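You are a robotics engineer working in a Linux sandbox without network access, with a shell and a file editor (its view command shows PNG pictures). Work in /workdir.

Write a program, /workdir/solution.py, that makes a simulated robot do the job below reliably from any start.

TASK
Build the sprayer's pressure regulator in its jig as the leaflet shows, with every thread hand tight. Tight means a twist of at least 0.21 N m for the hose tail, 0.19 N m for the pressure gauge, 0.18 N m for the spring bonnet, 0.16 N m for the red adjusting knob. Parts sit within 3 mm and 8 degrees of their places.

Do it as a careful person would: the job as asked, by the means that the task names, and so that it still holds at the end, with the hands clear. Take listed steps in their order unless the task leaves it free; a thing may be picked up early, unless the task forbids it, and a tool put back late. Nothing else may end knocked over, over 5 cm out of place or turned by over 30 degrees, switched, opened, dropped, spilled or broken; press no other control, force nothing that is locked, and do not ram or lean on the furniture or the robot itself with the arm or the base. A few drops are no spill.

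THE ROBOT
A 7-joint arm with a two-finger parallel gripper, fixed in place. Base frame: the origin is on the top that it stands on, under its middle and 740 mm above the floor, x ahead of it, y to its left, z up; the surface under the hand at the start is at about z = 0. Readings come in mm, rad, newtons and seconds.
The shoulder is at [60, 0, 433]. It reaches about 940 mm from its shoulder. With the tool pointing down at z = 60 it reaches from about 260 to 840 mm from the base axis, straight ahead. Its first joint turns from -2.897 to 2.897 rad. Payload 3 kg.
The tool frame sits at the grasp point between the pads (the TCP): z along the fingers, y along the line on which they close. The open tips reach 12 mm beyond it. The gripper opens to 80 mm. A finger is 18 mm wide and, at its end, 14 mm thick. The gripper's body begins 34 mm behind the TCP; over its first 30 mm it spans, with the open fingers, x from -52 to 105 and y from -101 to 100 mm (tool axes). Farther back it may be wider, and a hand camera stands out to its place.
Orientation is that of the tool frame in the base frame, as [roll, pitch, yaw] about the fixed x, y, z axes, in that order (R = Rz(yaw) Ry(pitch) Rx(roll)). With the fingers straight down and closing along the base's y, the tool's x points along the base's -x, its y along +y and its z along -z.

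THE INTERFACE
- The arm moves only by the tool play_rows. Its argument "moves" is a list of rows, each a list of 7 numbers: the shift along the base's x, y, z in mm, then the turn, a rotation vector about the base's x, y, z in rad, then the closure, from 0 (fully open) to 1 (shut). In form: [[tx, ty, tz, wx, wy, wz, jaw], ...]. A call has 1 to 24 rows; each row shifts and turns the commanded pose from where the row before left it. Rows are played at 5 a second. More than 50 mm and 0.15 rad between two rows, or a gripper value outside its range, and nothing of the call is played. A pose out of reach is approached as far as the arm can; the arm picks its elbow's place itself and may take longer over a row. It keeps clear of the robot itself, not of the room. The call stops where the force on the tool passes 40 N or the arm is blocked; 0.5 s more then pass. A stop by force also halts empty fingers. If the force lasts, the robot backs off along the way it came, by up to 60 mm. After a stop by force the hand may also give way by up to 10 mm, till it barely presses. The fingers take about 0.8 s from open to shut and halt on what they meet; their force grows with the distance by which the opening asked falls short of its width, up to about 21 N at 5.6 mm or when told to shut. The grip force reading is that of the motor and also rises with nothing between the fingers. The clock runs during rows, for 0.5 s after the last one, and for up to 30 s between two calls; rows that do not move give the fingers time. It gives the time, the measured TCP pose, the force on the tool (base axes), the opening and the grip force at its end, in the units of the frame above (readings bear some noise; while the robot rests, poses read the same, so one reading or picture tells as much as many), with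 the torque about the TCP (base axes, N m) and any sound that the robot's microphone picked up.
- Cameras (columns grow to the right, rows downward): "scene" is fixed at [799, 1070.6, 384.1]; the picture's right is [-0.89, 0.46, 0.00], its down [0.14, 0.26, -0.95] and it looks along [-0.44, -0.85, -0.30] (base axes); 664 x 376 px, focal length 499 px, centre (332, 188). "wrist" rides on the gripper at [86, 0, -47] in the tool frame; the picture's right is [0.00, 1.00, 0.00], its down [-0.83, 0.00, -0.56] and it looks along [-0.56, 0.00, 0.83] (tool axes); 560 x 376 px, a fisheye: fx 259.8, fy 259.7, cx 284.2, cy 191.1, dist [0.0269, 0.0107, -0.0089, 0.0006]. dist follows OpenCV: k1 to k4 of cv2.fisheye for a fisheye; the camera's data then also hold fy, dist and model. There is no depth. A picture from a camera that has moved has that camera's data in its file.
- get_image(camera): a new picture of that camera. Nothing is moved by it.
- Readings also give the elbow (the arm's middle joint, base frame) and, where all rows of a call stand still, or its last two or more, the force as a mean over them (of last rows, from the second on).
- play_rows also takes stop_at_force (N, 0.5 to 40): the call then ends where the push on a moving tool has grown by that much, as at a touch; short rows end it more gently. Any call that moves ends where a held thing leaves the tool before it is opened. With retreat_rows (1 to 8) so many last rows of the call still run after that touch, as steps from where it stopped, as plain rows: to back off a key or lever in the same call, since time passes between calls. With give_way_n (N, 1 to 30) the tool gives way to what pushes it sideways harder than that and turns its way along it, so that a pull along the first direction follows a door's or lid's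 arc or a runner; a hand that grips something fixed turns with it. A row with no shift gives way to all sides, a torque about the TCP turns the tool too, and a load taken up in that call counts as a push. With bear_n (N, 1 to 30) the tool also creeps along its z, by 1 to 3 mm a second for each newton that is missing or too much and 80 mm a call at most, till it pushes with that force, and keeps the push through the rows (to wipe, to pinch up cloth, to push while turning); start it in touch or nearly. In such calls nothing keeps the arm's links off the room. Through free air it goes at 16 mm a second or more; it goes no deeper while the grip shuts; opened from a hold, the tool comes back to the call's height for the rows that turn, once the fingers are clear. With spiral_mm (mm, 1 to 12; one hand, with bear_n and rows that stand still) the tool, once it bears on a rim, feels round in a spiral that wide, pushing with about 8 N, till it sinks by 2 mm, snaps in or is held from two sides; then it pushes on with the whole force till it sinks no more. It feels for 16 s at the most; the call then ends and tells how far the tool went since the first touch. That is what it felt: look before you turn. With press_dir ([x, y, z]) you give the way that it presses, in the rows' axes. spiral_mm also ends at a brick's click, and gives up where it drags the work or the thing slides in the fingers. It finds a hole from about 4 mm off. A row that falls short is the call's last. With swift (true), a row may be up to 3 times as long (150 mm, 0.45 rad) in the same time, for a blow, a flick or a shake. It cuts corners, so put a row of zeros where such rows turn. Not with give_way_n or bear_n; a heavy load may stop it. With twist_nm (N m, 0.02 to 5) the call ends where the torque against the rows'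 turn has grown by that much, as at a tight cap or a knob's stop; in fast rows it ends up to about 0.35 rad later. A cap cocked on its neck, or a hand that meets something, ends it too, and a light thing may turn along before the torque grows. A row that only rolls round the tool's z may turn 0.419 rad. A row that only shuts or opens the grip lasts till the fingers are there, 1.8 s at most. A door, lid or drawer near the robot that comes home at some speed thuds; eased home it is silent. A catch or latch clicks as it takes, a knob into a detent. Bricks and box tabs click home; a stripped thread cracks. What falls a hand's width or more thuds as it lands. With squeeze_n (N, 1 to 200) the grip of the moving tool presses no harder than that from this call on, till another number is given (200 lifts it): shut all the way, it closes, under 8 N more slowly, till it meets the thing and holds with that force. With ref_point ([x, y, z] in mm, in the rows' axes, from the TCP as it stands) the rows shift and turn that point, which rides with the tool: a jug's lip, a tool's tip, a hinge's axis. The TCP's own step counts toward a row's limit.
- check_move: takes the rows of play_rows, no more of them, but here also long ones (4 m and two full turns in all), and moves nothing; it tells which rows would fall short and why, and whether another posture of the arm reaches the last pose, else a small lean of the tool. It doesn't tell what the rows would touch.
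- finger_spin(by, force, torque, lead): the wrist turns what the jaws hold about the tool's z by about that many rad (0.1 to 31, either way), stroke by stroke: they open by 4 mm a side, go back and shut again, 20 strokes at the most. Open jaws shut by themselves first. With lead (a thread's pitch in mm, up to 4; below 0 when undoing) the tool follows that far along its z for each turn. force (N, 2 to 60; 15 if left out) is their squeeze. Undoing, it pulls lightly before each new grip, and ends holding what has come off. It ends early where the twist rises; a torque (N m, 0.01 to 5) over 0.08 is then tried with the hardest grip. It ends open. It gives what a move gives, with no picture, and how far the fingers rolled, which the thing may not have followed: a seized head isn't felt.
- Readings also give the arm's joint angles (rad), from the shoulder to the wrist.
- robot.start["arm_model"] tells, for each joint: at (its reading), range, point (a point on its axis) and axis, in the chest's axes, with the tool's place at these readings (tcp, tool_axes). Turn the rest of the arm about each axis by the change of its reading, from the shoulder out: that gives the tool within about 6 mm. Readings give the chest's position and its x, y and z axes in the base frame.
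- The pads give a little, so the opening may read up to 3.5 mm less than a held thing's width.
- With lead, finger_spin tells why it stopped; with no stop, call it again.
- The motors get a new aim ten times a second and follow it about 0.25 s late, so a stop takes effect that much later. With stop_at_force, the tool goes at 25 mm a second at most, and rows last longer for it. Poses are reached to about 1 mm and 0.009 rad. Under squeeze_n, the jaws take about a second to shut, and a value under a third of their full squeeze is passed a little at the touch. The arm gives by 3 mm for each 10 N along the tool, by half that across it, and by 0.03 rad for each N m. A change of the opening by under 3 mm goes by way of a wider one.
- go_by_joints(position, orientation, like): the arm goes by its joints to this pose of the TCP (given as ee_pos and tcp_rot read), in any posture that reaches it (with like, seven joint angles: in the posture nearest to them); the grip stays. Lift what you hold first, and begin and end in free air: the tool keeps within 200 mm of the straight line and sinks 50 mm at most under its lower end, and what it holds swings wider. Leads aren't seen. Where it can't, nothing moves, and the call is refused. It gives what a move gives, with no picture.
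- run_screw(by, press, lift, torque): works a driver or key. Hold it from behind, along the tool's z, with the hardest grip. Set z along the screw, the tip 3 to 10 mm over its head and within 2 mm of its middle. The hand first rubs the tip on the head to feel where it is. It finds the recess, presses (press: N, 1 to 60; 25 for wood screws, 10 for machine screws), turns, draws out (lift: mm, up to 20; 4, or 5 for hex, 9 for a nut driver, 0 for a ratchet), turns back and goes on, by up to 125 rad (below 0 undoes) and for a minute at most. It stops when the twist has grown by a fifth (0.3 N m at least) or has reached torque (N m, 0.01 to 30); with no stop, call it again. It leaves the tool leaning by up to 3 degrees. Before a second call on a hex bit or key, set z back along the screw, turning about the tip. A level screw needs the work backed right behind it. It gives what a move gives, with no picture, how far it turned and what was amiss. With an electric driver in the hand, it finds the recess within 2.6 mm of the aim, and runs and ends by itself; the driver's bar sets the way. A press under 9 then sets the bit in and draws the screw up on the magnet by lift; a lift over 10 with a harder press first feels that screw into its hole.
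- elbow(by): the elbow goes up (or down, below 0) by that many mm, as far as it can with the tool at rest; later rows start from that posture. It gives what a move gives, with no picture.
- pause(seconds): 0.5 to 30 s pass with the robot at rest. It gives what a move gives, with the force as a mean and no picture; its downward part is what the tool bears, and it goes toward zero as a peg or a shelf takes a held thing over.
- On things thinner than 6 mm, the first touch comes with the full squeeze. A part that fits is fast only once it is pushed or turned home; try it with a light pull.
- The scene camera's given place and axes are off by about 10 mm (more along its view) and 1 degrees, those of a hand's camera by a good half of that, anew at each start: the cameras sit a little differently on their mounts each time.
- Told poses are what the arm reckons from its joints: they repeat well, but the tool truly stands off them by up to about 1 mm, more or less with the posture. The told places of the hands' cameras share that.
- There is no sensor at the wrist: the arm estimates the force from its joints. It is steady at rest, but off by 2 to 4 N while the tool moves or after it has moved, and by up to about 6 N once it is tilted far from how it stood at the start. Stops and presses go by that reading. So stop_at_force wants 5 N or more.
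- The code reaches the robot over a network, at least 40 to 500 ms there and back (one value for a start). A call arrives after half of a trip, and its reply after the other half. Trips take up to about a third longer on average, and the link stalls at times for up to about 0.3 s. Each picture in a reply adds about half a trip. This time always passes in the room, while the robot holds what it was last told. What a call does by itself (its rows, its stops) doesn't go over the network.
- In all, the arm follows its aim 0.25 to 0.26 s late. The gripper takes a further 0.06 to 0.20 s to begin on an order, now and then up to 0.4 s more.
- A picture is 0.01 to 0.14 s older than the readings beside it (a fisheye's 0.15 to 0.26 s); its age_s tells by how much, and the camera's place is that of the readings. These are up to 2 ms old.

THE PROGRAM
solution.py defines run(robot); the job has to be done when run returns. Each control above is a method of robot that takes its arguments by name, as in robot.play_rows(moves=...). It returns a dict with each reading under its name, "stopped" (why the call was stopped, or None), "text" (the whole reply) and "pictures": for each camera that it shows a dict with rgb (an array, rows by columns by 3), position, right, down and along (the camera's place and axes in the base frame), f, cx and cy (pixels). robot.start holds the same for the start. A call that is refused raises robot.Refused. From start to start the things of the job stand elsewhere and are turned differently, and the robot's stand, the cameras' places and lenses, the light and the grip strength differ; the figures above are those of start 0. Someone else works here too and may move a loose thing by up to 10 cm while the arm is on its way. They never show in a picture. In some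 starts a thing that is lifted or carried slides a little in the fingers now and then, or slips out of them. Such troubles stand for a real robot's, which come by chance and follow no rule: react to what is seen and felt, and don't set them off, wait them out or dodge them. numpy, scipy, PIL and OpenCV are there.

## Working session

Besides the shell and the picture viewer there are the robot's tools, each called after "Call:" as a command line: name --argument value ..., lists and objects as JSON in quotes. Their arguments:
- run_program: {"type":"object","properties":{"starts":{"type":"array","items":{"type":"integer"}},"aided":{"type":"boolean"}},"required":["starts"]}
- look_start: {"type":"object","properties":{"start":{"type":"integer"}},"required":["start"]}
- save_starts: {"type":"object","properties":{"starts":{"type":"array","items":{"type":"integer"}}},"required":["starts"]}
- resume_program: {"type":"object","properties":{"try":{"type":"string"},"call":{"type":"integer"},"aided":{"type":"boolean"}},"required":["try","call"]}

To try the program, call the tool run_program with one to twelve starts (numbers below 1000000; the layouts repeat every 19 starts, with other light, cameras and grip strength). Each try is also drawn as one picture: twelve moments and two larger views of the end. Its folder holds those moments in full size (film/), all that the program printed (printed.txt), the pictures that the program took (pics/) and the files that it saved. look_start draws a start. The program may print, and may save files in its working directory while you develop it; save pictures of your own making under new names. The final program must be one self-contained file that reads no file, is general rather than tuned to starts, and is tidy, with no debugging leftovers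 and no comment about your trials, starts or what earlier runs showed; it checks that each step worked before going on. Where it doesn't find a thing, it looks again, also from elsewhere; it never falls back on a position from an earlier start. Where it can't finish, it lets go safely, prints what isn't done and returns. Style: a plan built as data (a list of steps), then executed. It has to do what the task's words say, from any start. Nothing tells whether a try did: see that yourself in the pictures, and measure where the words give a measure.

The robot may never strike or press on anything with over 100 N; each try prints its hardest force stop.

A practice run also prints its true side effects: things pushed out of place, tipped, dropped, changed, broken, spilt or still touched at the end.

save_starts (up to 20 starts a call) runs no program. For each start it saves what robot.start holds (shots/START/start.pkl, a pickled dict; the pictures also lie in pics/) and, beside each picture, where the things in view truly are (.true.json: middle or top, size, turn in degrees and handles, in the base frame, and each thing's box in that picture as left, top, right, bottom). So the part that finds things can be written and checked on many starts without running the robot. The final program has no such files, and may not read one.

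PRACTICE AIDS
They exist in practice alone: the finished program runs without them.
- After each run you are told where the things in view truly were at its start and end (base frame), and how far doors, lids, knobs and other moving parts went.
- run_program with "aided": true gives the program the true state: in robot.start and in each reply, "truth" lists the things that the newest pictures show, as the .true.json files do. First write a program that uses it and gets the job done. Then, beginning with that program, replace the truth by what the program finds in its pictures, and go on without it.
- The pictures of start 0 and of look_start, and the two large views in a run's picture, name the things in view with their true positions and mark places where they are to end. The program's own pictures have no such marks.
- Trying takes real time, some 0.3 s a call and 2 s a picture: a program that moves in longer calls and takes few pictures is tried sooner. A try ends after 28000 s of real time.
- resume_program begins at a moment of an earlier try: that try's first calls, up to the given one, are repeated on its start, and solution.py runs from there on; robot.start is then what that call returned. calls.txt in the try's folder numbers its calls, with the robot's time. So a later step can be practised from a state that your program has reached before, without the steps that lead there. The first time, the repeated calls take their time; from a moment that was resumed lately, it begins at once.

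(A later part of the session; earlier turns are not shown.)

```bash
cd /workdir/dev; cat p0_col.py | cut -c1-200 | head -60; cat p1_geom.py p2_vision.py
```

```text
# Each material's colour against the board's, as mean and spread of redness, brightness and blueness.
COLOURS = {
    "black": ((0.3, -0.42, -0.05), (0.2, 0.17, 0.18)),
    "blue": ((-0.65, -0.27, 1.1), (0.35, 0.18, 0.3)),
    "bore": ((0.47, -0.33, -0.05), (0.14, 0.3, 0.19)),
    "brass": ((0.87, -0.2, -1.5), (0.22, 0.18, 0.38)),
    "brass bore": ((1.04, -0.45, -1.4), (0.3, 0.28, 0.48)),
    "dark": ((0.43, -0.3, -0.08), (0.17, 0.2, 0.17)),
    "green": ((-1.1, -0.05, -0.92), (0.38, 0.14, 0.26)),
    "mesh": ((-0.35, -0.24, -0.42), (0.33, 0.13, 0.22)),
    "red": ((1.88, -0.32, -0.17), (0.25, 0.17, 0.17)),
    "steel": ((0.34, -0.07, -0.05), (0.16, 0.19, 0.16)),
    "white": ((0.42, 0.17, -0.02), (0.1, 0.14, 0.13)),
}

# ---------------------------------------------------------------- geometry

UP = np.array([0.0, 0.0, 1.0])
TOOL_DOWN = np.diag([-1.0, 1.0, -1.0])
YAWS = np.arange(24) * np.pi / 12


def rotm(rotvec):
    return Rot.from_rotvec(rotvec).as_matrix()


def unit(v):
    return v / (np.linalg.norm(v, axis=-1, keepdims=True) + 1e-12)


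def heading(angle):
    return np.stack([np.cos(angle), np.sin(angle), np.zeros_like(angle)], -1)


def bearing(v):
    return np.arctan2(v[1], v[0])


def angle_between(a, b):
    return float(np.arccos(np.clip(a @ b, -1, 1)))


def grid(xs, ys, zs):
    return np.stack(np.meshgrid(xs, ys, zs, indexing="ij"), -1).reshape(-1, 3).astype(float)


def box_skin(low, high, pitch):
    points = grid(*(np.linspace(a, b, int(np.ceil((b - a) / pitch)) + 1) for a, b in zip(low, high)))
    return points[((points == low) | (points == high)).any(1)]


def box_distance(points, low, high):
    beyond = np.array([np.maximum(a - points[..., i], points[..., i] - b) for i, (a, b) in enumerate(zip(low, high))])
    return np.sqrt((np.maximum(beyond, 0) ** 2).sum(0)) + np.minimum(beyond.max(0), 0)


class Pose:
    """A rigid transform; calling it maps local points to the outer frame."""

    def __init__(self, pos=(0, 0, 0), rot=np.eye(3)):
        self.pos, self.rot = np.array(pos, float), np.array(rot, float)

    def __call__(self, points):
        return np.asarray(points) @ self.rot.T + self.pos

    def __matmul__(self, other):
        return Pose(self(other.pos), self.rot @ other.rot)

    def local(self, points):
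        return (points - self.pos) @ self.rot

    def inverse(self):
        return Pose(-self.pos @ self.rot, self.rot.T)

    def moved(self, shift):
        return Pose(self.pos + shift, self.rot)

    def turned(self, rotvec, about):
        rot = rotm(rotvec)
        return Pose(about + rot @ (self.pos - about), rot @ self.rot)

    def step_to(self, other):
        """The shift and the rotation vector that lead to another pose."""
        return np.r_[other.pos - self.pos, Rot.from_matrix(other.rot @ self.rot.T).as_rotvec()]

    @property
    def axis(self):
        return self.rot[:, 2]

    @property
    def tilt(self):
        return angle_between(self.axis, UP)

    @property
    def lies(self):
        return abs(self.axis[2]) < 0.99


class Shape:
    """A turned solid. Its outline lists (radius, height, material) from the foot's middle to the top's."""

    CELL = 0.25

    def __init__(self, outline):
        self.corners = np.array([corner[:2] for corner in outline], float)
        self.materials = np.array([corner[2] for corner in outline[1:]])
        self.radius, self.height = self.corners.max(0)
        self.middle = UP * self.height / 2
        self.reach = np.hypot(self.radius, self.height / 2)
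        self.normals = unit(np.diff(self.corners, axis=0))[:, ::-1] * [1, -1]
        self.section = np.r_[self.corners, self.corners[::-1] * [-1, 1]].astype(np.float32)
        hull = ConvexHull(self.section)
        self.lying_tilts = [np.arccos(-up) for (out, up, _), (a, b) in zip(hull.equations, self.section[hull.simplices])
                            if out > 0.1 and np.linalg.norm(b - a) > 3]
        self.map_distances()
        self.sample_skin(np.clip(self.reach / 9, 1.6, 3.2))

    def map_distances(self):
        """Tabulates the signed distance to the solid over radius and height."""
        self.field = np.array([[-cv2.pointPolygonTest(self.section, (r, h), True)
                                for h in np.arange(0, self.height + 2 * self.CELL, self.CELL)]
                               for r in np.arange(0, self.radius + 2 * self.CELL, self.CELL)])

    def sample_skin(self, pitch):
        """Spreads points over the surface and along its circular edges."""
        def circle(radius):
            return heading(np.linspace(0, 2 * np.pi, max(6, int(2 * np.pi * radius / pitch)), endpoint=False))

        skin, rims = [], []
        for face, (a, b) in enumerate(zip(self.corners, self.corners[1:])):
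            length, normal = np.linalg.norm(b - a), self.normals[face]
            count = int(np.ceil(length / pitch))
            for r, h in a + np.outer((np.arange(count) + 0.5) / count, b - a):
                ring = circle(r)
                skin += [(r * out + h * UP, normal[0] * out + normal[1] * UP,
                          2 * np.pi * r * length / count / len(ring), face) for out in ring]
            if face:
                rims += [(a[0] * out + a[1] * UP, out, face) for out in circle(a[0])]
        self.skin, self.skin_normal, self.skin_area, self.skin_face = map(np.array, zip(*skin))
        self.rim, self.rim_out, self.rim_face = map(np.array, zip(*rims))
        self.pitch = pitch

    def centred(self, centre, tilt, yaw):
        rot = rotm(yaw * UP) @ rotm([0, tilt, 0])
        return Pose(centre - rot @ self.middle, rot)

    def laid(self, spot, tilt, yaw):
        """The pose in which it touches the spot's level with its middle over the spot."""
        pose = self.centred(spot, tilt, yaw)
        return pose.moved((spot[2] - pose(self.rim)[:, 2].min()) * UP)

    def reversed(self, pose):
        return pose.turned(np.pi * pose.rot[:, 1], pose(self.middle))

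    def distance(self, points):
        r, h = np.hypot(points[..., 0], points[..., 1]), points[..., 2]
        near_r, near_h = np.minimum(r, self.radius), np.clip(h, 0, self.height)
        inner = self.field[(near_r / self.CELL + 0.5).astype(int), (near_h / self.CELL + 0.5).astype(int)]
        outer = np.hypot(r - near_r, h - near_h)
        return np.where(outer > 0, np.hypot(outer, np.maximum(inner, 0)), inner)

    def in_sight(self, points, eye):
        steps = np.geomspace(1, 2 * self.reach, 16)[:, None, None]
        return self.distance(points + steps * unit(eye - points)).min(0) > -0.3

    def seen_skin(self, eye):
        """The surface points that an eye sees, with their apparent areas and materials."""
        area = self.skin_area * (self.skin_normal * unit(eye - self.skin)).sum(1)
        seen = np.flatnonzero(area > 0)
        seen = seen[self.in_sight(self.skin[seen], eye)]
        return self.skin[seen], area[seen], self.materials[self.skin_face[seen]]

    def seen_edges(self, eye):
        """Points on the contours and creases that an eye sees, with their tangents and weights."""
        sight = eye - self.rim
        sight = np.c_[(sight * self.rim_out).sum(1), sight[:, 2]]
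        below, above = ((self.normals[self.rim_face + k] * sight).sum(1) > 0 for k in (-1, 0))
        strong = (below != above) | (self.materials[self.rim_face - 1] != self.materials[self.rim_face])
        points, tangents = [self.rim], [np.cross(UP, self.rim_out)]
        weights = [(below | above) * np.where(strong, 1, 0.3)]
        for a, b, normal in zip(self.corners, self.corners[1:], self.normals):
            if normal[0] < 0.1:
                continue
            cosine = (normal @ a - normal[1] * eye[2]) / (normal[0] * np.hypot(*eye[:2]) + 1e-9)
            if abs(cosine) >= 1:
                continue
            count = int(np.ceil(np.linalg.norm(b - a) / self.pitch))
            for out in heading(np.arctan2(eye[1], eye[0]) + np.arccos(cosine) * np.array([1, -1])):
                points.append((a + np.outer((np.arange(count) + 0.5) / count, b - a)) @ [out, UP])
                tangents.append(np.tile(unit(b - a) @ [out, UP], (count, 1)))
                weights.append(np.ones(count))
        points, tangents, weights = map(np.concatenate, (points, tangents, weights))
        seen = (weights > 0) & self.in_sight(points, eye)
        return points[seen], tangents[seen], weights[seen]


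def bounds(points, margin):
    columns = np.ascontiguousarray(points.reshape(-1, 3).T)
    return columns.min(1) - margin, columns.max(1) + margin


def solids_distance(points, solids, within):
    """How far each point is from the (shape, pose) solids, exact up to the given distance."""
    nearest = np.full(points.shape[:-1], 999.0)
    for shape, pose in solids:
        offset = points - pose(shape.middle)
        near = np.einsum("...i,...i", offset, offset) < (shape.reach + within) ** 2
        if near.any():
            nearest[near] = np.minimum(nearest[near], shape.distance(pose.local(points[near])))
    return nearest


def finger_boxes(opening):
    """Both fingers as boxes in the tool frame, the two tips first."""
    half = opening / 2
    boxes = []
    for depth, inner, outer, back, front in FINGER:
        boxes.append(((-depth, half + inner, back), (depth, half + outer, front)))
        boxes.append(((-depth, -half - outer, back), (depth, -half - inner, front)))
    return boxes


# ---------------------------------------------------------------- vision

def sample(image, pixels):
    """Bilinear values of a one-channel image at (column, row) positions."""
    return ndimage.map_coordinates(image, [pixels[..., 1], pixels[..., 0]], order=1)


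class Mount:
    """How the wrist camera truly sits, against the pose that is told for it."""

    def __init__(self):
        self.error, self.bias = Pose(), np.zeros(3)


class View:
    """One picture and the camera that took it."""

    def __init__(self, picture, mount, tool=None, opening=80):
        self.rgb, self.mount, self.tool, self.opening = picture["rgb"], mount, tool, opening
        axes = np.array([picture["right"], picture["down"], picture["along"]]).T
        self.told = Pose(picture["position"], Rot.from_matrix(axes).as_matrix())
        self.focal = np.array([picture["f"], picture.get("fy", picture["f"])])
        self.centre = np.array([picture["cx"], picture["cy"]])
        self.lens = [*picture["dist"][::-1], 1] if picture.get("model") == "fisheye" else None
        self.log = np.log(self.rgb.astype(np.float32) + 10)
        self.usable = self.find_usable()
        self.colour = self.backdrop = None

    @property
    def pose(self):
        return self.told.moved(self.mount.bias) @ self.mount.error

    def project(self, points):
        local = self.pose.local(points)
        across = np.hypot(local[..., 0], local[..., 1]) + 1e-9
        angle = np.minimum(np.arctan2(across, local[..., 2]), 1.5)
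        radius = angle * np.polyval(self.lens, angle ** 2) if self.lens else np.tan(angle)
        return local[..., :2] * (radius / across)[..., None] * self.focal + self.centre

    def rays(self, pixels):
        plane = (pixels - self.centre) / self.focal
        radius = np.linalg.norm(plane, axis=-1, keepdims=True) + 1e-9
        angle = np.arctan(radius)
        for _ in range(5 if self.lens else 0):
            angle = radius / np.polyval(self.lens, angle ** 2)
        return np.concatenate([plane / radius * np.sin(angle), np.cos(angle)], -1) @ self.pose.rot.T

    def shows(self, point):
        return sample(self.usable, self.project(point[None]))[0] > 0.5

    def pixels(self):
        return np.moveaxis(np.indices(self.rgb.shape[:2])[::-1], 0, -1)

    def silhouette(self, clouds, margin):
        """The pixels covered by convex solids that are given as point clouds."""
        mask = np.zeros(self.rgb.shape[:2], np.uint8)
        for cloud in clouds:
            cv2.fillConvexPoly(mask, cv2.convexHull(self.project(cloud).round().astype(np.int32)), 1)
        return cv2.dilate(mask, np.ones((2 * margin + 1,) * 2, np.uint8)) > 0

    def find_usable(self):
        """1 where the picture shows the room, 0 on the hand and the lens's rim."""
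        if self.tool is None:
            return np.ones(self.rgb.shape[:2], np.float32)
        hand = [self.tool(box_skin(*box, 30)) for box in finger_boxes(self.opening)]
        palm = [self.tool(box_skin((-24, y, -60), (24, y + 26, -34), 30)) for y in range(-104, 104, 26)]
        inside = np.linalg.norm((self.pixels() - self.centre) / self.focal, axis=-1) < 1.06
        return (inside & ~self.silhouette(hand + palm, 1)).astype(np.float32)

    def learn_backdrop(self, bench):
        """Measures colours against the board's, and how common each is on the surface behind it."""
        surfaces = bench.surfaces(self.pose.pos, self.rays(self.pixels()))
        self.usable = self.find_usable() * (surfaces > 0)
        colour = self.log - self.log[..., 1:2] * [1, 0, 1]
        board = (surfaces == 1) & (self.usable > 0)
        if board.sum() > 3000:
            bench.board_colour = np.median(colour[board], axis=0)
        self.colour = np.arcsinh((colour - bench.board_colour) / [0.3, 2, 0.3]).astype(np.float32)
        cell = np.clip((self.colour / 0.08 + 40).round().astype(int), 0, 79) @ [6400, 80, 1]
        density = np.zeros(cell.shape, np.float32)
        for surface in range(1, surfaces.max() + 1):
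            region = (surfaces == surface) & (self.usable > 0)
            counts = np.bincount(cell[region], minlength=80 ** 3).reshape(80, 80, 80).astype(np.float32)
            table = ndimage.gaussian_filter(counts, 0.8).ravel() / (region.sum() + 500) / 0.08 ** 3
            density = np.maximum(density, table[cell] * ndimage.binary_dilation(region, iterations=3))
        self.backdrop = density + 0.002
        self.odds.cache_clear()

    @lru_cache(maxsize=48)
    def odds(self, material):
        """Per pixel, the log odds that it shows this material and not the backdrop."""
        mean, spread = np.array(COLOURS[material], np.float32)
        density = np.exp(-0.5 * (((self.colour - mean) / spread) ** 2).sum(-1)) / (15.75 * spread.prod())
        return np.minimum(np.log(0.1 + 0.9 * density / self.backdrop), 3) * self.usable


def match_features(views):
    """Pairs of views with the pixels at which both show the same spots."""
    sift, found, pairs = cv2.SIFT_create(contrastThreshold=0.015, enable_precise_upscale=True), [], []
    for view in views:
        mask = cv2.erode(view.usable.astype(np.uint8), np.ones((41, 41), np.uint8))
        spots, marks = sift.detectAndCompute(cv2.cvtColor(view.rgb, cv2.COLOR_RGB2GRAY), mask)
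        if len(spots) > 5:
            found.append((view, np.array([spot.pt for spot in spots]), marks))
    for (one, spots_one, marks_one), (two, spots_two, marks_two) in combinations(found, 2):
        good = [m for m, rival in cv2.BFMatcher().knnMatch(marks_one, marks_two, k=2)
                if m.distance < 0.7 * rival.distance]
        if len(good) > 5 and np.linalg.norm(one.told.pos - two.told.pos) > 30:
            a, b = spots_one[[m.queryIdx for m in good]], spots_two[[m.trainIdx for m in good]]
            near = np.abs(ray_gap(one, two, a, b)) < 15
            pairs.append((one, two, a[near], b[near]))
    return pairs


def ray_gap(one, two, a, b):
    """By how many pixels the rays of matched spots miss each other."""
    base, ray_a, ray_b = unit(one.pose.pos - two.pose.pos), one.rays(a), two.rays(b)
    normal_a, normal_b = np.cross(base, ray_a), np.cross(base, ray_b)
    return one.focal[0] * (normal_a * ray_b).sum(1) / np.sqrt((normal_a ** 2 + normal_b ** 2).sum(1))


def find_pad_edges(views):
    """The pads' tips and backs in the picture, as (pixel, tool axis, coordinate on that axis)."""
    view, edges = views[-1], []
    grey = ndimage.gaussian_filter(np.median([v.rgb.mean(2) for v in views], axis=0), 0.6)
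    across, along = np.arange(-4, 4, 0.1), np.linspace(-2.5, 2.5, 6)
    for side in (-1, 1):
        back = side * (view.opening / 2 + PAD_THICKNESS)
        for spot, axis, way in (((PAD_FRONT, back - 5 * side, PAD_TIP), 2, 1), ((PAD_FRONT, back, 0), 1, side)):
            line = spot + np.outer(across * way, np.eye(3)[axis])
            patch = view.project(view.tool(line[:, None] + np.outer(along, np.eye(3)[3 - axis])))
            rise = ndimage.gaussian_filter1d(sample(grey, patch).mean(1), 2.5, order=1)
            edges.append((view.project(view.tool(line[rise.argmax()])), axis, spot[axis]))
    return edges


def calibrate(views, mount):
    """Fits the camera's mount to the views and to the pads; returns the matched spots in space."""
    mount.bias = np.mean([view.tool(CAMERA_MOUNT) - view.told.pos for view in views], axis=0)
    pairs, last = match_features(views), views[-1]
    if sum(len(pair[2]) for pair in pairs) < 60:
        raise Trouble("the pictures share too little to calibrate the camera")

    def misses(x, pad_edges):
        mount.error = Pose(x[:3], rotm(x[3:] / 200))
        eye, off = last.tool.local(last.pose.pos), []
        for pixel, axis, value in pad_edges:
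            ray = last.rays(pixel) @ last.tool.rot
            off.append((eye + ray * (PAD_FRONT - eye[0]) / ray[0])[axis] - value)
        return np.concatenate([ray_gap(*pair) for pair in pairs] + [np.repeat(off, 150) * 0.4])

    x = least_squares(misses, np.zeros(6), args=([],), loss="soft_l1", f_scale=0.3).x
    misses(x, [])
    misses(least_squares(misses, x, args=(find_pad_edges(views),), loss="cauchy", f_scale=0.5).x, [])
    spots = []
    for one, two, a, b in pairs:
        ray_a, ray_b = one.rays(a), two.rays(b)
        normal = np.cross(ray_a, ray_b)
        spread = (normal ** 2).sum(1) + 1e-12
        depth = (np.cross(two.pose.pos - one.pose.pos, ray_b) * normal).sum(1) / spread
        spots.append((one.pose.pos + ray_a * depth[:, None])[(spread > 0.03) & (np.abs(ray_gap(one, two, a, b)) < 1)])
    return np.concatenate(spots)


def spot_board(views):
    """The green board with its brass body and the leaflet behind it, roughly, and how well it matches."""
    cell = 6
    ticks = np.arange(-1080, 1081, cell)
    ground = grid(ticks, ticks, [0]).reshape(len(ticks), -1, 3)
    maps, seen = np.zeros((3, *ground.shape[:2]), np.float32), np.zeros(ground.shape[:2], np.float32)
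    for view in views:
        red, green, blue = np.moveaxis(view.log, -1, 0)
        cues = [(np.tanh((green - red - 0.02) / 0.08), 14),
                (np.clip(np.minimum(green - blue - 0.4, green - red + 0.7) / 0.3, 0, 1), 40),
                (np.tanh((blue - np.median(blue)) / 0.5), 60)]
        for layer, (cue, height) in zip(maps, cues):
            layer += sample(cue * view.usable, view.project(ground + height * UP))
        seen += sample(view.usable, view.project(ground + 14 * UP))
    maps /= np.maximum(seen, 1)
    span = np.arange(-396, 397, cell)
    around, best = grid(span, span, [5]).reshape(len(span), -1, 3), (-np.inf, None)
    for yaw in np.radians(np.arange(0, 360, 3)):
        local = around @ rotm(yaw * UP)
        edge, body = box_distance(local, *BOARD), np.minimum(*(box_distance(local, *box) for box in BODY))
        behind = (np.abs(local[..., 0]) < 180) & (np.abs(np.abs(local[..., 1]) - 230) < 40)
        pairs = [((edge < 0) & (body > 25), (edge > 0) & (edge < 35)), (body < 0, (body > 8) & (body < 30)),
                 (behind & (local[..., 1] > 0), behind & (local[..., 1] < 0))]
        score = sum(weight * cv2.matchTemplate(layer, (yes / yes.sum() - no / no.sum()).astype(np.float32),
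                                               cv2.TM_CCORR)
                    for layer, (yes, no), weight in zip(maps, pairs, (1, 1, 0.3)))
        if score.max() > best[0]:
            i, j = np.unravel_index(score.argmax(), score.shape)
            best = score.max(), Pose(ground[i + len(span) // 2, j + len(span) // 2], rotm(yaw * UP))
    return best


def fit_edges(model, pose, views, slack, blur=(2.5, 1.5, 1.0, 0.8), hidden=None):
    """Moves a model until its edges lie on the pictures' edges; returns the pose and the match, 0 to 1.

    slack: how far it may be off, as six spreads (shift, turn) or as rows of such motions.
    """
    freedom = np.diag(slack) if np.ndim(slack) == 1 else np.array(slack)
    amount, match = np.zeros(len(freedom)), 0.0
    steps = np.arange(-6, 6.1, 0.5)
    for sigma in blur:
        pivot, rows = pose(model.middle), []
        for view in views:
            points, tangents, weights = model.seen_edges(pose.local(view.pose.pos))
            points, tangents = pose(points), tangents @ pose.rot.T
            if hidden:
                weights = weights * ~hidden(points, view.pose.pos)
            pixels = view.project(points)
            along = view.project(points + 0.1 * tangents) - pixels
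            normal = unit(along)[:, ::-1] * [1, -1]
            line = pixels[:, None] + steps[:, None] * max(1, sigma / 2) * normal[:, None]
            levels = np.stack([sample(view.log[..., c], line) for c in range(3)], -1)
            change = np.gradient(np.exp(levels), axis=1) / np.exp(levels).mean(1, keepdims=True)
            grey = change.mean(-1)
            strength = grey ** 2 + 4 * ((change - grey[..., None]) ** 2).sum(-1)
            weights = weights * (sample(view.usable, line[:, 6:-6]).min(1) > 0.5)
            weights = weights * np.minimum(np.linalg.norm(along, axis=1) / 0.1, 2)
            pull = np.stack([((view.project(points + 0.1 * e) - pixels) * normal).sum(1) / 0.1 for e in np.eye(3)], 1)
            rows.append((np.c_[pull, np.cross(points - pivot, pull)] @ freedom.T, strength, weights))
        slope, strength, weights = map(np.concatenate, zip(*rows))
        strength /= strength.max(1, keepdims=True) + 0.025 ** 2
        offsets, step = steps * max(1, sigma / 2), np.zeros(len(freedom))
        for _ in range(12):
            votes = strength * np.exp(-0.5 * ((offsets - (slope @ step)[:, None]) / sigma) ** 2)
            total = votes.sum(1)
            trust = weights * total / (total + 1)
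            target = votes @ offsets / (total + 1e-9)
            step = np.linalg.solve((slope.T * trust) @ slope + 4 * np.eye(len(step)),
                                   slope.T @ (trust * target) - 4 * amount)
        amount += step
        motion = step @ freedom
        pose = pose.turned(motion[3:], pivot).moved(motion[:3])
        match = weights @ votes.max(1) / (weights.sum() + 25)
    return pose, match


def fit_in_hand(shape, pose, view):
    """The pose of a held part: the given one, unless the picture clearly shows that it has slid."""
    def hidden(points, eye):
        way = view.tool.local(points + np.geomspace(1, 30, 8)[:, None, None] * unit(eye - points))
        return np.min([box_distance(way, *box).min(0) for box in finger_boxes(view.opening + 1.5)], axis=0) < 0

    def shift(fit):
        return fit[0](shape.middle) - pose(shape.middle)

    view.usable = np.pad(np.ones_like(view.usable[2:-2, 2:-2]), 2)
    x, y, z = view.tool.rot.T
    slack = np.array([np.r_[x, 0, 0, 0], np.r_[0.4 * y, 0, 0, 0], np.r_[z, 0, 0, 0], np.r_[0, 0, 0, 0.03 * y]])
    across = unit(np.cross(pose(shape.middle) - view.pose.pos, y))
    stays = fit_edges(shape, pose, [view], slack * [[0.3], [1], [0.3], [0.5]], (1.5, 1, 0.8), hidden)
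    slid = max((fit_edges(shape, pose.moved(k * across), [view], slack, hidden=hidden) for k in range(-10, 11, 2)),
               key=lambda fit: fit[1] - 0.01 * np.linalg.norm(shift(fit)))
    if slid[1] < stays[1] + 0.08 or abs(shift(slid) @ across) < 1.3:
        return pose
    return fit_edges(shape, slid[0], [view], 2 * slack, hidden=hidden)[0]


def colour_match(shape, pose, views, shifts=np.zeros((1, 3)), hidden=None):
    """For each shift of the pose: the evidence (log odds times area) and the area that it rests on."""
    evidence, area = np.zeros(len(shifts)), np.full(len(shifts), 1e-6)
    for view in views:
        points, areas, materials = shape.seen_skin(pose.local(view.pose.pos))
        points = pose(points)
        if hidden:
            areas = areas * ~hidden(points, view.pose.pos)
        pixels = view.project(points + shifts[:, None])
        for material in set(materials):
            chosen = materials == material
            evidence += sample(view.odds(material), pixels[:, chosen]) @ areas[chosen]
        area += sample(view.usable, pixels[len(shifts) // 2]) @ areas
    return evidence, area
```

```bash
cd /workdir/dev; cat p3_bench.py p3_find.py
```

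```text
# ---------------------------------------------------------------- the bench

class Trouble(Exception):
    """A step did not work."""


@dataclass(order=True)
class Sighting:
    rating: float
    pose: Pose = field(compare=False)


class Bench:
    """What is known of the work place: the board, the leaflet and where each part is."""

    def __init__(self, board):
        self.board, self.board_colour = board, np.zeros(3)
        self.leaflet = np.array([165.0, 0.0, 0.55])
        self.middle = np.array([*CHAMBER, 60.0])
        self.shapes = {name: Shape(outline) for name, outline in OUTLINES.items()}
        self.ports = [(Shape(outline), Pose((*place, 0))) for place, outline in PORTS.items()]
        self.parts, self.fitted = {}, []

    def seen_edges(self, eye):
        """The edges of the body's three ports, in the board's frame."""
        edges = [(pose, *shape.seen_edges(pose.local(eye))) for shape, pose in self.ports]
        return map(np.concatenate, zip(*((pose(points), tangents, weights)
                                         for pose, points, tangents, weights in edges)))

    def measure_board(self, views):
        """Sets the board's pose exactly from the ports; returns how well they match."""
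        slack = [10, 10, 1, 1e-4, 1e-4, 0.1]
        fits = [fit_edges(self, self.board.moved(shift), views, slack, (4, 2.5, 1.5, 1.0, 0.8))
                for shift in grid((-5, 0, 5), (-5, 0, 5), [0])]
        self.board, match = max(fits, key=lambda fit: fit[1])
        return match

    def measure_leaflet(self, spots):
        """Fits the leaflet's plane, y = a + b x + c z in the board's frame."""
        x, y, z = self.board.local(spots).T
        on = (np.abs(y - 178 - 0.57 * z) < 35) & (z > 8) & (z < 270)
        if on.sum() >= 12:
            terms = np.c_[np.ones(on.sum()), x[on], z[on]]
            self.leaflet = least_squares(lambda k: terms @ k - y[on], self.leaflet, loss="soft_l1").x

    def leaflet_distance(self, local):
        a, b, c = self.leaflet
        return (a + b * local[..., 0] + c * local[..., 2] - local[..., 1]) / np.hypot(1, c)

    def floor(self, points):
        """The height of the table, the board, the jig or the body under the points."""
        flat = self.board.local(points)[..., :2]
        tops = [high[2] * (box_distance(flat, low[:2], high[:2]) < 0) for low, high in (BOARD, JIG, *BODY, *PORT_TOPS)]
        return self.board.pos[2] + np.max(tops, axis=0)

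    def surfaces(self, eye, rays):
        """What each ray meets: 0 nothing of use, 1 board, 2 table, 3 leaflet, 4 jig, 5 lettering."""
        def crosses(box, height, frame=self.board):
            return box_distance(hit(height, frame)[..., :2], box[0][:2], box[1][:2]) < 0

        def hit(height, frame=self.board):
            return frame.local(eye + rays * ((height - eye[2]) / np.minimum(rays[..., 2:], -1e-3)))

        in_stand = [crosses(STAND[0], height, Pose()) & (eye[2] > height) for height in (68, 100)]
        return np.select([in_stand[0] | in_stand[1] | (rays[..., 2] > -0.05),
                          crosses(JIG, 14) | crosses(JIG, 27) | crosses(BODY[0], 45) | crosses(BODY[0], 64)
                          | crosses(BODY[1], 35), crosses(LETTERING, 14), crosses(BOARD, 14),
                          self.leaflet_distance(hit(0)) < 0], [0, 4, 5, 1, 3], 2)

    def distance(self, points, without=(), within=25):
        """How far each point is from everything on the bench, exact up to the given distance."""
        local = self.board.local(points)
        nearest = np.minimum(local[..., 2], self.leaflet_distance(local))
        for cloud, boxes in ((local, [BOARD, JIG, *BODY, *HOLDERS]), (points, STAND)):
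            low, high = bounds(cloud, within)
            for box in boxes:
                if (low < box[1]).all() and (high > box[0]).all():
                    nearest = np.minimum(nearest, box_distance(cloud, *box))
        nearest = np.minimum(nearest, solids_distance(local, self.ports, within))
        return np.minimum(nearest, self.part_distance(points, without, within))

    def part_distance(self, points, without, within=25):
        solids = [(self.shapes[name], pose) for name, pose in self.parts.items() if name not in without]
        return solids_distance(points, solids, within)

    def screen(self, name):
        """A test for the points of this part that other things hide from an eye."""
        def hidden(points, eye):
            steps = np.geomspace(3, 70, 10)[:, None, None]
            return self.distance(points + steps * unit(eye - points), self.kin(name), 0).min(0) < 0
        return hidden


    def centre(self, name):
        return self.parts[name](self.shapes[name].middle)

    def loose(self):
        return [name for name in self.parts if name not in self.fitted]

    def kin(self, name):
        """The part, and its double while that is loose."""
        return [name, *(other for other in self.loose() if other == DOUBLES.get(name))]

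    def at_port(self, step):
        return np.linalg.norm(self.board.local(self.centre(step.part))[:2] - step.port) < 20

    def seat(self, step):
        """Where the foot of the step's part is to be set."""
        seat = self.board([*step.port, step.rests])
        if step.into:
            seat[:2] = self.parts[step.into](UP * self.shapes[step.into].height)[:2]
        return seat

    def likely_places(self, name, views, count):
        """The places on the table and on the board where the views agree best on the part's colours."""
        shape, cell = self.shapes[name], 3
        xs, ys = np.arange(-480, 480, cell), np.arange(-360, 230, cell)
        flat = grid(xs, ys, [0]).reshape(len(xs), -1, 3)
        ground = np.stack([self.board(flat)] * 2)
        ground[1, ..., 2] = np.maximum(self.floor(ground[0]), BOARD[1][2])
        ground[..., 2] += 0.55 * shape.height
        others = [pose(self.shapes[other].rim) for other, pose in self.parts.items() if other not in self.kin(name)]
        total, seen = np.zeros((2, *ground.shape[:3]))
        for view in views:
            free, pixels = ~view.silhouette(others, 1), view.project(ground)
            odds = np.max([view.odds(material) for material in set(shape.materials)], axis=0)
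            weight = 1 / (0.5 + ((ground - view.pose.pos) ** 2).sum(-1) / 250 ** 2)
            total += weight * sample(odds * free, pixels)
            seen += weight * sample(view.usable * free, pixels)
        blur = 0.45 * shape.radius / cell
        total, seen = (ndimage.gaussian_filter(layer, (0, blur, blur)) for layer in (total, seen))
        edge = box_distance(flat[..., :2], BOARD[0][:2], BOARD[1][:2])
        score = np.where(np.stack([edge > -5, edge < 8]) & (seen > 0.2), (total - 0.6) / (seen + 0.3), -9)
        peaks = (score == ndimage.maximum_filter(score, int(2.4 * shape.reach / cell))) & (score > -9)
        return ground[peaks][np.argsort(-score[peaks])[:count]]

    def rate(self, name, pose, views, slack):
        """Fits a part's pose to the views; returns how convincing that is, and the pose."""
        shape, hidden = self.shapes[name], self.screen(name)
        pose, match = fit_edges(shape, pose, views, slack, hidden=hidden)
        evidence, area = colour_match(shape, pose, views, hidden=hidden)
        gap = 0 if slack is SEATED else self.distance(pose(shape.skin), self.kin(name)).min()
        return Sighting(match + 0.12 * evidence[0] / (area[0] + 80) - 0.05 * max(0, gap - 2.5, -gap - 1.5), pose)

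    def ways_to_lie(self, name):
        return list(product(self.shapes[name].lying_tilts, YAWS[:12 if name in REVERSIBLE else 24:2]))

    def guesses(self, name, place, views):
        """Yields the part standing and fallen about a place, each time shifted to where its colours fit best."""
        shape = self.shapes[name]
        ticks = np.linspace(-0.55, 0.55, 7) * shape.reach
        shifts = grid(ticks, ticks, [0])
        for level in set(self.floor(place + 1.5 * shifts)):
            for tilt, yaw in [(0, 0), (np.pi, 0), *self.ways_to_lie(name)]:
                pose = shape.laid([*place[:2], level], tilt, yaw)
                sunk = -self.distance(pose(shape.rim[::3]) + shifts[:, None], self.kin(name)).min(1)
                evidence, area = colour_match(shape, pose, views, shifts)
                evidence -= 0.3 * area * np.maximum(sunk - 2, 0)
                yield Sighting(evidence.max(), pose.moved(shifts[evidence.argmax()]))

    def identify(self, name, place, views):
        """The best sighting of the part about a place."""
        views = sorted(views, key=lambda view: np.linalg.norm(view.pose.pos - place) + 999 * (not view.shows(place)))[:5]
        shape, poses = self.shapes[name], [guess.pose for guess in sorted(self.guesses(name, place, views))]
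        standing = [self.rate(name, pose, views, STANDING) for pose in poses if not pose.lies]
        poses = [pose for pose in poses if pose.lies][-12:]
        if name in self.parts and np.linalg.norm(self.centre(name) - place) < 5:
            poses.append(self.parts[name])
        fallen = max(self.rate(name, pose, views, FALLEN) for pose in poses)
        if fallen.rating > LIKELY[name] and max(standing).rating < SURE[name] + 0.2:
            centre = fallen.pose(shape.middle)
            poses = [fallen.pose, *(shape.centred(centre, *turn) for turn in self.ways_to_lie(name))]
            fallen = max(self.rate(name, pose, views, FALLEN) for pose in poses)
        fallen = self.rate(name, fallen.pose, views, FALLEN)
        options = [(0, fallen), *((0.04, resting) for resting in self.settled(name, fallen.pose, views)),
                   *((0.07 - 0.006 * sighting.pose.tilt, sighting) for sighting in standing)]
        best = max(options, key=lambda option: option[0] + option[1].rating)[1]
        return replace(best, pose=shape.reversed(best.pose)) if name in REVERSIBLE and best.pose.axis[2] < 0 else best

    def settled(self, name, pose, views):
        """Yields sightings in the poses near this one in which the part can lie on a level surface."""
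        shape = self.shapes[name]
        centre = pose(shape.middle)
        for tilt in shape.lying_tilts:
            if abs(tilt - pose.tilt) < 0.3:
                resting = shape.laid([*centre[:2], self.floor(centre)], tilt, bearing(pose.axis))
                yield self.rate(name, resting, views, RESTING)

    def search(self, names, views, count=4):
        """The best sightings of parts that look alike, each at a place of its own."""
        places = [place for name in names for place in self.likely_places(name, views, count)]
        options = [[self.identify(name, place, views) for place in places] for name in names]
        apart = [choice for choice in product(*options)
                 if all(np.linalg.norm(a.pose(6 * UP) - b.pose(6 * UP)) > 15 for a, b in combinations(choice, 2))]
        return dict(zip(names, max(apart, key=lambda choice: sum(s.rating for s in choice), default=())))

    def confirm(self, name, place, views):
        """The part's sighting in close views of a place; where they show its double, the two change places."""
        sightings = {other: self.identify(other, place, views) for other in self.kin(name)}
        seen = max(sightings, key=sightings.get)
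        if seen != name and sightings[seen].rating > SURE[seen]:
            self.parts[name], self.parts[seen] = self.parts[seen], sightings[seen].pose
            return Sighting(0, None)
        return sightings[name]

    def follow_neighbours(self, name, views):
        """Finds those loose parts about this one again that the views no longer show in their places."""
        for other in self.loose():
            centre = self.centre(other)
            showing = [view for view in views if view.shows(centre)]
            if other != name and showing and np.linalg.norm(centre - self.centre(name)) < 230:
                if self.rate(other, self.parts[other], showing, STANDING).rating < LIKELY[other]:
                    found = self.search([other], views, 2).get(other)
                    if found and found.rating > SURE[other] + 0.05:
                        self.parts[other] = found.pose
```

```bash
cd /workdir/dev; cat p4_arm.py p4_plan.py
```

```text
# ---------------------------------------------------------------- the arm

class Kinematics:
    """The arm's geometry, used to choose postures and to foresee the way of a joint move."""

    def __init__(self, start):
        model, chest = start["arm_model"], np.array(start["chest position"])
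        self.at = np.array(model["at"])
        self.low, self.high = np.array(model["range"]).T
        self.points, self.axes = np.array(model["point"]) + chest, np.array(model["axis"])
        self.tool = Pose(model["tcp"] + chest, Rot.from_matrix(np.array(model["tool_axes"]).T).as_matrix())

    def forward(self, joints):
        """The tool's pose, and the joints' points and axes."""
        rot, shift, points, axes = np.eye(3), np.zeros(3), [], []
        for point, axis, turn in zip(self.points, self.axes, rotm(self.axes * (joints - self.at)[:, None])):
            points.append(rot @ point + shift)
            axes.append(rot @ axis)
            rot = rot @ turn
            shift = points[-1] - rot @ point
        return Pose(shift, rot) @ self.tool, np.array(points), np.array(axes)

    def solve(self, tool, seed, ease=0.0):
        """Joint angles for a pose, near the seed and eased toward an upright elbow, or None."""
        joints = np.array(seed, float)
        for i in range(45):
            now, points, axes = self.forward(joints)
            miss, settling = now.step_to(tool) / [400, 400, 400, 1, 1, 1], ease and i < 25
            if not settling and np.abs(miss).max() < 1e-3:
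                return joints
            jacobian = np.r_[np.cross(axes, now.pos - points).T / 400, axes.T]
            inverse = jacobian.T @ np.linalg.inv(jacobian @ jacobian.T + 1e-3 * np.eye(6))
            step = inverse @ miss
            if settling:
                pull = 4 * (np.clip(joints, self.low + 0.3, self.high - 0.3) - joints) - joints * [0, 0, 2, 0, 0.5, 0, 0]
                step += ease * (pull - inverse @ jacobian @ pull)
            joints = np.clip(joints + step / max(1, 2.5 * np.abs(step).max()), self.low + 0.05, self.high - 0.05)
        return None

    def posture(self, tool):
        """An easy posture for a pose, or None."""
        swing = bearing(tool.pos - SHOULDER)
        roll = (swing - bearing(tool.rot[:, 1]) + 1.75 * np.pi) % (2 * np.pi) - 1.25 * np.pi
        return self.solve(tool, [swing, 0.4, 0, 2.2, 0, 0.5, roll], ease=0.3)

    def raised(self, joints, height):
        """A posture like this one with the tool higher up."""
        higher = self.solve(self.forward(joints)[0].moved(height * UP), joints)
        return joints - np.eye(7)[1] * height / 450 if higher is None else higher


class Arm:
    """Moves the robot and keeps its latest readings."""

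    def __init__(self, robot):
        self.robot, self.closure = robot, 0.0
        self.read(robot.start)

    def read(self, reply):
        self.pose = Pose(reply["ee_pos"], Rot.from_euler("xyz", reply["tcp_rot"]).as_matrix())
        self.joints, self.width = np.array(reply["joint angles"]), reply["width"]
        self.stopped, self.text = reply.get("stopped"), reply.get("text", "")

    def play(self, steps, **options):
        rows = [[*map(float, step), self.closure] for step in steps]
        for first in range(0, len(rows), 24):
            self.read(self.robot.play_rows(moves=rows[first:first + 24], **options))
            if self.stopped:
                return

    def rest(self, rows=1, **options):
        self.play(np.zeros((rows, 6)), **options)

    def open_to(self, opening):
        self.closure = float(np.clip(1 - opening / 80, 0, 1))
        self.rest(3)

    def line(self, goal, pace, **options):
        """Goes straight to a pose, by at most the pace in each row."""
        step = self.pose.step_to(goal)
        count = int(np.ceil(max(np.linalg.norm(step[:3]) / pace, np.linalg.norm(step[3:]) / 0.1, 1)))
        self.play([step / count] * count, **options)

    def settle(self, goal):
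        """Takes out what a move has left of its error."""
        for _ in range(3):
            if np.linalg.norm(self.pose.step_to(goal) * [1, 1, 1, 30, 30, 30]) < 0.4:
                return
            self.line(goal, 10)
            if self.stopped:
                return

    def swing(self, goal, joints):
        orientation = Rot.from_matrix(goal.rot).as_euler("xyz")
        self.read(self.robot.go_by_joints(position=goal.pos.tolist(), orientation=orientation.tolist(),
                                          like=joints.tolist()))

    def spin(self, angle, torque):
        """Turns what is between the fingers; tells whether the twist rose to the torque."""
        lead = float(np.sign(angle)) * THREAD_PITCH
        self.read(self.robot.finger_spin(by=float(angle), force=20, torque=float(torque), lead=lead))
        self.closure = float(np.clip(1 - self.width / 80, 0, 1))
        return "rose to the torque" in self.text


# ---------------------------------------------------------------- planning

@lru_cache(maxsize=None)
def hand_cloud(narrowest, widest, coarse=False):
    """Points on the hand while its fingers go between two openings, and the room that each needs."""
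    fingers = [(np.minimum(a[0], b[0]), np.maximum(a[1], b[1]))
               for a, b in zip(finger_boxes(narrowest), finger_boxes(widest + 3))]
    groups = [(fingers[:2], 3.5, 0.6), (fingers[2:], 5, 1.3), (HAND, 9, 2.5), (WRIST, 20, 5)]
    clouds = [(box_skin(*box, 999 if coarse else pitch), room) for boxes, pitch, room in groups for box in boxes]
    return np.concatenate([cloud for cloud, _ in clouds]), np.concatenate([[room] * len(c) for c, room in clouds])


@dataclass(eq=False)
class Grip:
    tool: Pose  # in the part's frame
    width: float
    opening: float
    play: float = 0  # how much narrower the part may turn out


@dataclass
class Transfer:
    part: str
    grip: Grip
    start: Pose
    goal: Pose
    step: Step = None  # set where the goal is the part's place in the regulator


class Planner:
    """Chooses grips, places and ways that keep the hand clear of everything on the bench."""

    def __init__(self, bench, kinematics):
        self.bench, self.kinematics = bench, kinematics
        self.setbacks, self.chance = 0, np.random.default_rng(0)

    def shake(self, count=None):
        """Costs of chance that grow with the setbacks, so that other choices get a turn."""
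        return 0.4 * np.clip(self.setbacks - 1, 0, 3) * self.chance.random(count)

    def arm_room(self, joints, without=()):
        """How far the wrist's and the forearm's housings are from the things on the bench."""
        _, points, axes = self.kinematics.forward(joints)
        centres = np.array([points[5], points[5] + 50 * axes[5], points[5] - 50 * axes[5], points[3:5].mean(0)])
        return self.bench.distance(centres, without, 90).min() - 62

    def viewpoint(self, point, yaw, pitch, distance):
        """A free pose of the tool that points at the point, as near to the wish as can be, or None."""
        across = np.cross(UP, heading(bearing(point - SHOULDER)))
        options = product((0, 0.3, -0.3, 0.6, -0.6, 0.9, -0.9), (0, 0.25, -0.25, 0.5, -0.5), (0, 35, 80, 140))
        for turn, lean, back in sorted(options, key=lambda o: abs(o[0]) + 1.3 * abs(o[1]) + o[2] / 80):
            rot = rotm(lean * across) @ rotm((yaw + turn) * UP) @ rotm([0, pitch, 0]) @ TOOL_DOWN
            tool = Pose(point - rot[:, 2] * (distance + back), rot)
            if self.bench.distance(tool(hand_cloud(80, 80)[0])).min() > 18 and self.reaches(tool):
                return tool
        return None

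    def reaches(self, tool, without=()):
        joints = self.kinematics.posture(tool)
        return joints is not None and self.arm_room(joints, without) > 0

    def waypoints(self, start, goal):
        """The two postures, followed by others over which a way between them may lead."""
        ends, home = [start, goal, (start + goal) / 2], self.kinematics.posture(self.home())
        raised = [self.kinematics.raised(joints, height) for height in (35, 70, 120, 190) for joints in ends]
        homes = [np.r_[home[:6], joints[6]] for joints in ends]
        upright = [np.r_[joints[0], home[1:6], joints[6]] for joints in ends]
        return np.array([start, goal, *raised, *homes, *upright, *(np.add(raised[3:6], homes) / 2)])

    def routes(self, start, goal, cloud, without):
        """Yields clear ways between two postures as lists of postures, the roomy and short ones first."""
        def survey(joints):
            points = self.kinematics.forward(joints)[0](cloud)
            return points, min(self.bench.distance(points, without).min(), self.arm_room(joints, without) + 15)

        @lru_cache(maxsize=None)
        def clear(a, b, margin):
            way = map(survey, np.linspace(nodes[a], nodes[b], int(spans[a, b]) + 3)[1:])
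            return all(room >= min(margin, *(spare - 1 + 0.1 * np.abs(points - end).max() for end, spare in ends))
                       for points, room in way)

        nodes, ends = self.waypoints(start, goal), [survey(start), survey(goal)]
        spans = np.abs(nodes - nodes[:, None]) @ [30, 30, 20, 25, 12, 12, 6]
        for margin in (15, 7):
            lengths = spans + 10
            while (onward := dijkstra(lengths.T, indices=1, return_predecessors=True)[1])[0] >= 0:
                legs = [(0, onward[0])]
                while legs[-1][1] != 1:
                    legs.append((legs[-1][1], onward[legs[-1][1]]))
                blocked = next((leg for leg in legs if not clear(*leg, margin)), None)
                if not blocked:
                    yield [nodes[b] for _, b in legs]
                lengths[blocked or legs[0]] = np.inf

    def home(self):
        spot = self.bench.board([0, -60, 260])
        return Pose(spot, rotm(bearing(spot) * UP) @ TOOL_DOWN)

    def grips(self, name, tilt):
        """Yields the grips on a part of this tilt that close level, each with a cost."""
        shape, upright = self.bench.shapes[name], tilt < 0.01
        for rank, (low, high, width, best) in enumerate(GRIP_BANDS[name]):
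            band = np.outer(np.arange(low + 0.25, high, 0.5), UP)
            points, room = hand_cloud(width + 2, width + 2)
            for lean, side in product(np.radians(np.arange(-52, 53, 4)), (0,) if upright else (0, np.pi)):
                rot = rotm([0, lean - tilt, 0]) @ rotm(side * UP) @ TOOL_DOWN
                for rise, depth in product((0, 2, -2, 4, -4, 7, -7, -11, -16, -22), (0, 3.5, 7, 10)):
                    if depth and abs(rot[2, 2]) > 0.9:
                        continue
                    tool = Pose((best + rise) * UP - depth * rot[:, 2], rot)
                    overlap = 0.5 * (box_distance(tool.local(band), (-8.5, -1, -10), (8.5, 1, 11.5)) < 0).sum()
                    if overlap >= 4.5 and (shape.distance(tool(points)) > room).all():
                        cost = rank + 0.1 * max(0, min(12, high - low) - overlap) + 0.04 * depth
                        cost += 0.06 * abs(rise) * upright + 0.3 * (upright and lean != 0) + 0.1 * abs(lean)
                        yield cost, Grip(tool, width, width + 12)
                        yield cost + 0.5, Grip(tool, width, width + 6)

    def rough_grips(self, name, tilt):
        """Yields grips that close across the part at any angle; they do for carrying it to a better place."""
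        shape = self.bench.shapes[name]
        for yaw, lean in product(YAWS, (0, 0.2, -0.2, 0.4, -0.4)):
            rot = rotm([0, -tilt, 0]) @ rotm(yaw * UP) @ rotm([0, lean, 0]) @ TOOL_DOWN
            rim = shape.rim @ rot
            ends = np.array([rim[:, 1].min(), rim[:, 1].max()])
            touches = np.array([rim[np.abs(rim[:, 1] - end) < 1].mean(0) for end in ends])
            width, skew = round(np.ptp(ends)), np.arccos(unit(touches[1] - touches[0])[1])
            points, room = hand_cloud(width + 3, width + 3)
            for shift in grid((0, 4, -4), [0], (0, -3.5, -7)) if skew < 0.6 and width < 72 else ():
                middle = touches.mean(0) + shift
                tool = Pose(rot @ middle, rot)
                on_pads = (box_distance(touches - middle, (-8, -40, -10), (8, 40, 11)) < 0).all()
                if on_pads and (shape.distance(tool(points)) > room).all():
                    yield 2 * skew + 0.06 * np.abs(shift).sum(), Grip(tool, width, width + 8, play=0.4 * width)

    def strain(self, pose, grip, without, limit):
        """The cost of bringing the hand down to a part's pose; infinite where it passes the limit."""
        tool, cost = pose @ grip.tool, 0
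        for coarse, height in ((True, 0), (False, 0), (False, 15), (False, 30), (False, HOVER)):
            points, room = hand_cloud(grip.width, grip.opening, coarse)
            ease = (self.bench.distance(tool(points) + height * UP, without) / room).min()
            cost = max(cost, 0.3 * max(0, 3.5 - ease) ** 2)
            if ease < 1 or cost >= limit:
                return np.inf
        above = self.kinematics.posture(tool.moved(HOVER * UP))
        below = None if above is None else self.kinematics.solve(tool, above)
        return np.inf if below is None or self.arm_room(below, without) < 0 else cost

    def easiest(self, extras, poses, grip, without, limit):
        """Of the poses, each with its extra cost, the cheapest within the limit: (cost, pose or None)."""
        best = None
        for i in np.argsort(extras, kind="stable"):
            if extras[i] > limit - 0.05:
                break
            cost = extras[i] + self.strain(poses[i], grip, without, limit - extras[i] - 0.05)
            limit, best = (cost, poses[i]) if cost < limit else (limit, best)
        return limit, best

    def transfer(self, name, pose, goals, without, rough=False):
        """The easiest transfer of a part from its pose to one of the (cost, pose) goals, or None."""
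        without, shape = [name, *without], self.bench.shapes[name]
        tilt, yaws = (pose.tilt, [bearing(pose.axis)]) if pose.lies else (round(pose.tilt / np.pi) * np.pi, YAWS)
        count, options = len(yaws), []
        costs, poses = zip(*[(0, shape.centred(pose(shape.middle), tilt, yaw)) for yaw in yaws], *goals)
        costs, ups = costs + self.shake(len(costs)), np.array([option.rot[2] for option in poses])
        for cost, grip in (self.rough_grips if rough else self.grips)(name, tilt):
            extras = costs + 0.8 * np.arccos(np.clip(-ups @ grip.tool.axis, -1, 1)) ** 2
            first, last = extras[:count], extras[count:]
            options.append((cost + self.shake() + first.min() + last.min(), grip, first - first.min(), last - last.min()))
        best, least = None, 12
        for cost, grip, first, last in sorted(options, key=lambda option: option[0]):
            taking, start = self.easiest(first, poses[:count], grip, without, least - cost)
            placing, goal = self.easiest(last, poses[count:], grip, without, least - cost - taking)
            if start and goal:
                best, least = Transfer(name, grip, start, goal), cost + taking + placing - 0.05
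        return best

    def free_spots(self, name):
        """A few roomy places on the board within easy reach."""
        bench = self.bench
        local = grid(np.arange(-280, 281, 20), np.arange(-110, 91, 20), [BOARD[1][2]])
        spots = bench.board(local)
        rooms = [box_distance(local, *JIG) + 10, *(2.2 * box_distance(local, *holder) for holder in HOLDERS)]
        rooms += [bench.shapes[other].distance(pose.local(spots)) for other, pose in bench.parts.items() if other != name]
        away = np.linalg.norm(spots - bench.centre(name), axis=1)
        score = np.minimum(np.min(rooms, axis=0), 110) - 0.04 * away - 40 * (away < 60)
        score -= 0.8 * np.maximum(np.abs(np.linalg.norm(spots - SHOULDER * [1, 1, 0], axis=1) - 490) - 100, 0)
        for _ in range(4):
            spot = spots[score.argmax()]
            score[np.linalg.norm(spots - spot, axis=1) < 80] = -999
            yield spot

    def to_seat(self, step, pose, without=()):
        seat = self.bench.seat(step)
        goals = [(0.04 * early, Pose(seat + early * UP, rotm(yaw * UP)))
                 for early in {0, step.early} for yaw in YAWS + bearing(seat)]
        transfer = self.transfer(step.part, pose, goals, without)
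        return transfer and replace(transfer, step=step)

    def to_feet(self, name, pose, without=()):
        shape, tilts = self.bench.shapes[name], {SELF_RIGHTING.get(name, 0) * k for k in (0, 0.5, 1)}
        goals = [(0.2 * rank + 2 * tilt, shape.laid(spot, tilt, yaw))
                 for rank, spot in enumerate(self.free_spots(name)) for tilt in tilts for yaw in YAWS[::2]]
        return self.transfer(name, pose, goals, without)

    def to_side(self, name, pose, without=()):
        """Lays the part down with its top pointing away from the robot, where the hand can lean over it."""
        shape, goals = self.bench.shapes[name], []
        hand = [rotm([0, lean, 0]) @ rotm(side * UP) @ TOOL_DOWN for lean, side in ((0.3, np.pi), (0.6, 0))]
        for rank, spot in enumerate(self.free_spots(name)):
            for yaw in YAWS[::2]:
                start = Pose(spot + 22 * UP, rotm(yaw * UP))
                cost = sum(self.strain(start, Grip(Pose(rot=rot), 20, 60), [name], 2) for rot in hand)
                cost = min(cost, 2) + 0.2 * rank
                goals += [(cost + abs(tilt - 1.57), shape.laid(spot, tilt, yaw)) for tilt in (1.1, 1.57, 1.75, 1.95)]
        return self.transfer(name, pose, goals, without)

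    def to_room(self, name, pose, without=()):
        """Carries the part, as it lies, out of a tight spot."""
        goals = [(0.2 * rank, self.bench.shapes[name].laid(spot, pose.tilt, yaw))
                 for rank, spot in enumerate(self.free_spots(name)) for yaw in YAWS[::2]]
        return self.transfer(name, pose, goals, without, rough=True)

    def spin_grip(self, step, without=()):
        """The pose from which the hand can turn the set part all the way round, or None."""
        _, _, width, height = GRIP_BANDS[step.part][0]
        seat, (points, room) = self.bench.seat(step), hand_cloud(width + 20, width + 20)
        tool = Pose(seat + height * UP, rotm((bearing(seat) + 1.5) * UP) @ TOOL_DOWN)
        lowest = tool.moved((step.tight - step.rests) * UP)
        fixed = [step.part, *without, *self.bench.fitted]
        clear = all((self.bench.part_distance(lowest.turned(yaw * UP, seat)(points), fixed) > room).all()
                    for yaw in YAWS)
        return tool if clear else None

    def advance(self, step, without):
        """A transfer that brings the step's part to its place or nearer to upright, or None."""
        name, pose = step.part, self.bench.parts[step.part]
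        if step.twist and not self.spin_grip(step, without):
            return None
        poses = [pose, self.bench.shapes[name].reversed(pose)] if name in REVERSIBLE and pose.tilt > 1.3 else [pose]
        seat, feet, side = partial(self.to_seat, step), partial(self.to_feet, name), partial(self.to_side, name)
        ways = [seat, feet] if pose.tilt < 0.15 else [feet, seat, side] if name in SELF_RIGHTING else [seat, side]
        ways.append(partial(self.to_room, name))
        return next(filter(None, (way(option, without) for way in ways for option in poses)), None)

    def next_transfer(self, step):
        """What to move next for this step: its part, or else a loose part that is in the way."""
        bench = self.bench
        sites = np.array([bench.centre(step.part), bench.seat(step)])
        others = sorted((name for name in bench.loose() if name != step.part),
                        key=lambda name: np.linalg.norm(sites - bench.centre(name), axis=1).min())
        for count in range(min(len(others), 4) + 1):
            transfer = self.advance(step, others[:count])
            if transfer and not count:
                return transfer
            for name in others[:count][::-1] if transfer else ():
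                pose = bench.parts[name]
                aside = (self.to_feet if pose.tilt < 0.15 else self.to_side)(name, pose) or self.to_room(name, pose)
                if aside:
                    return aside
        raise Trouble(f"there is no room to take the {step.part}")
```

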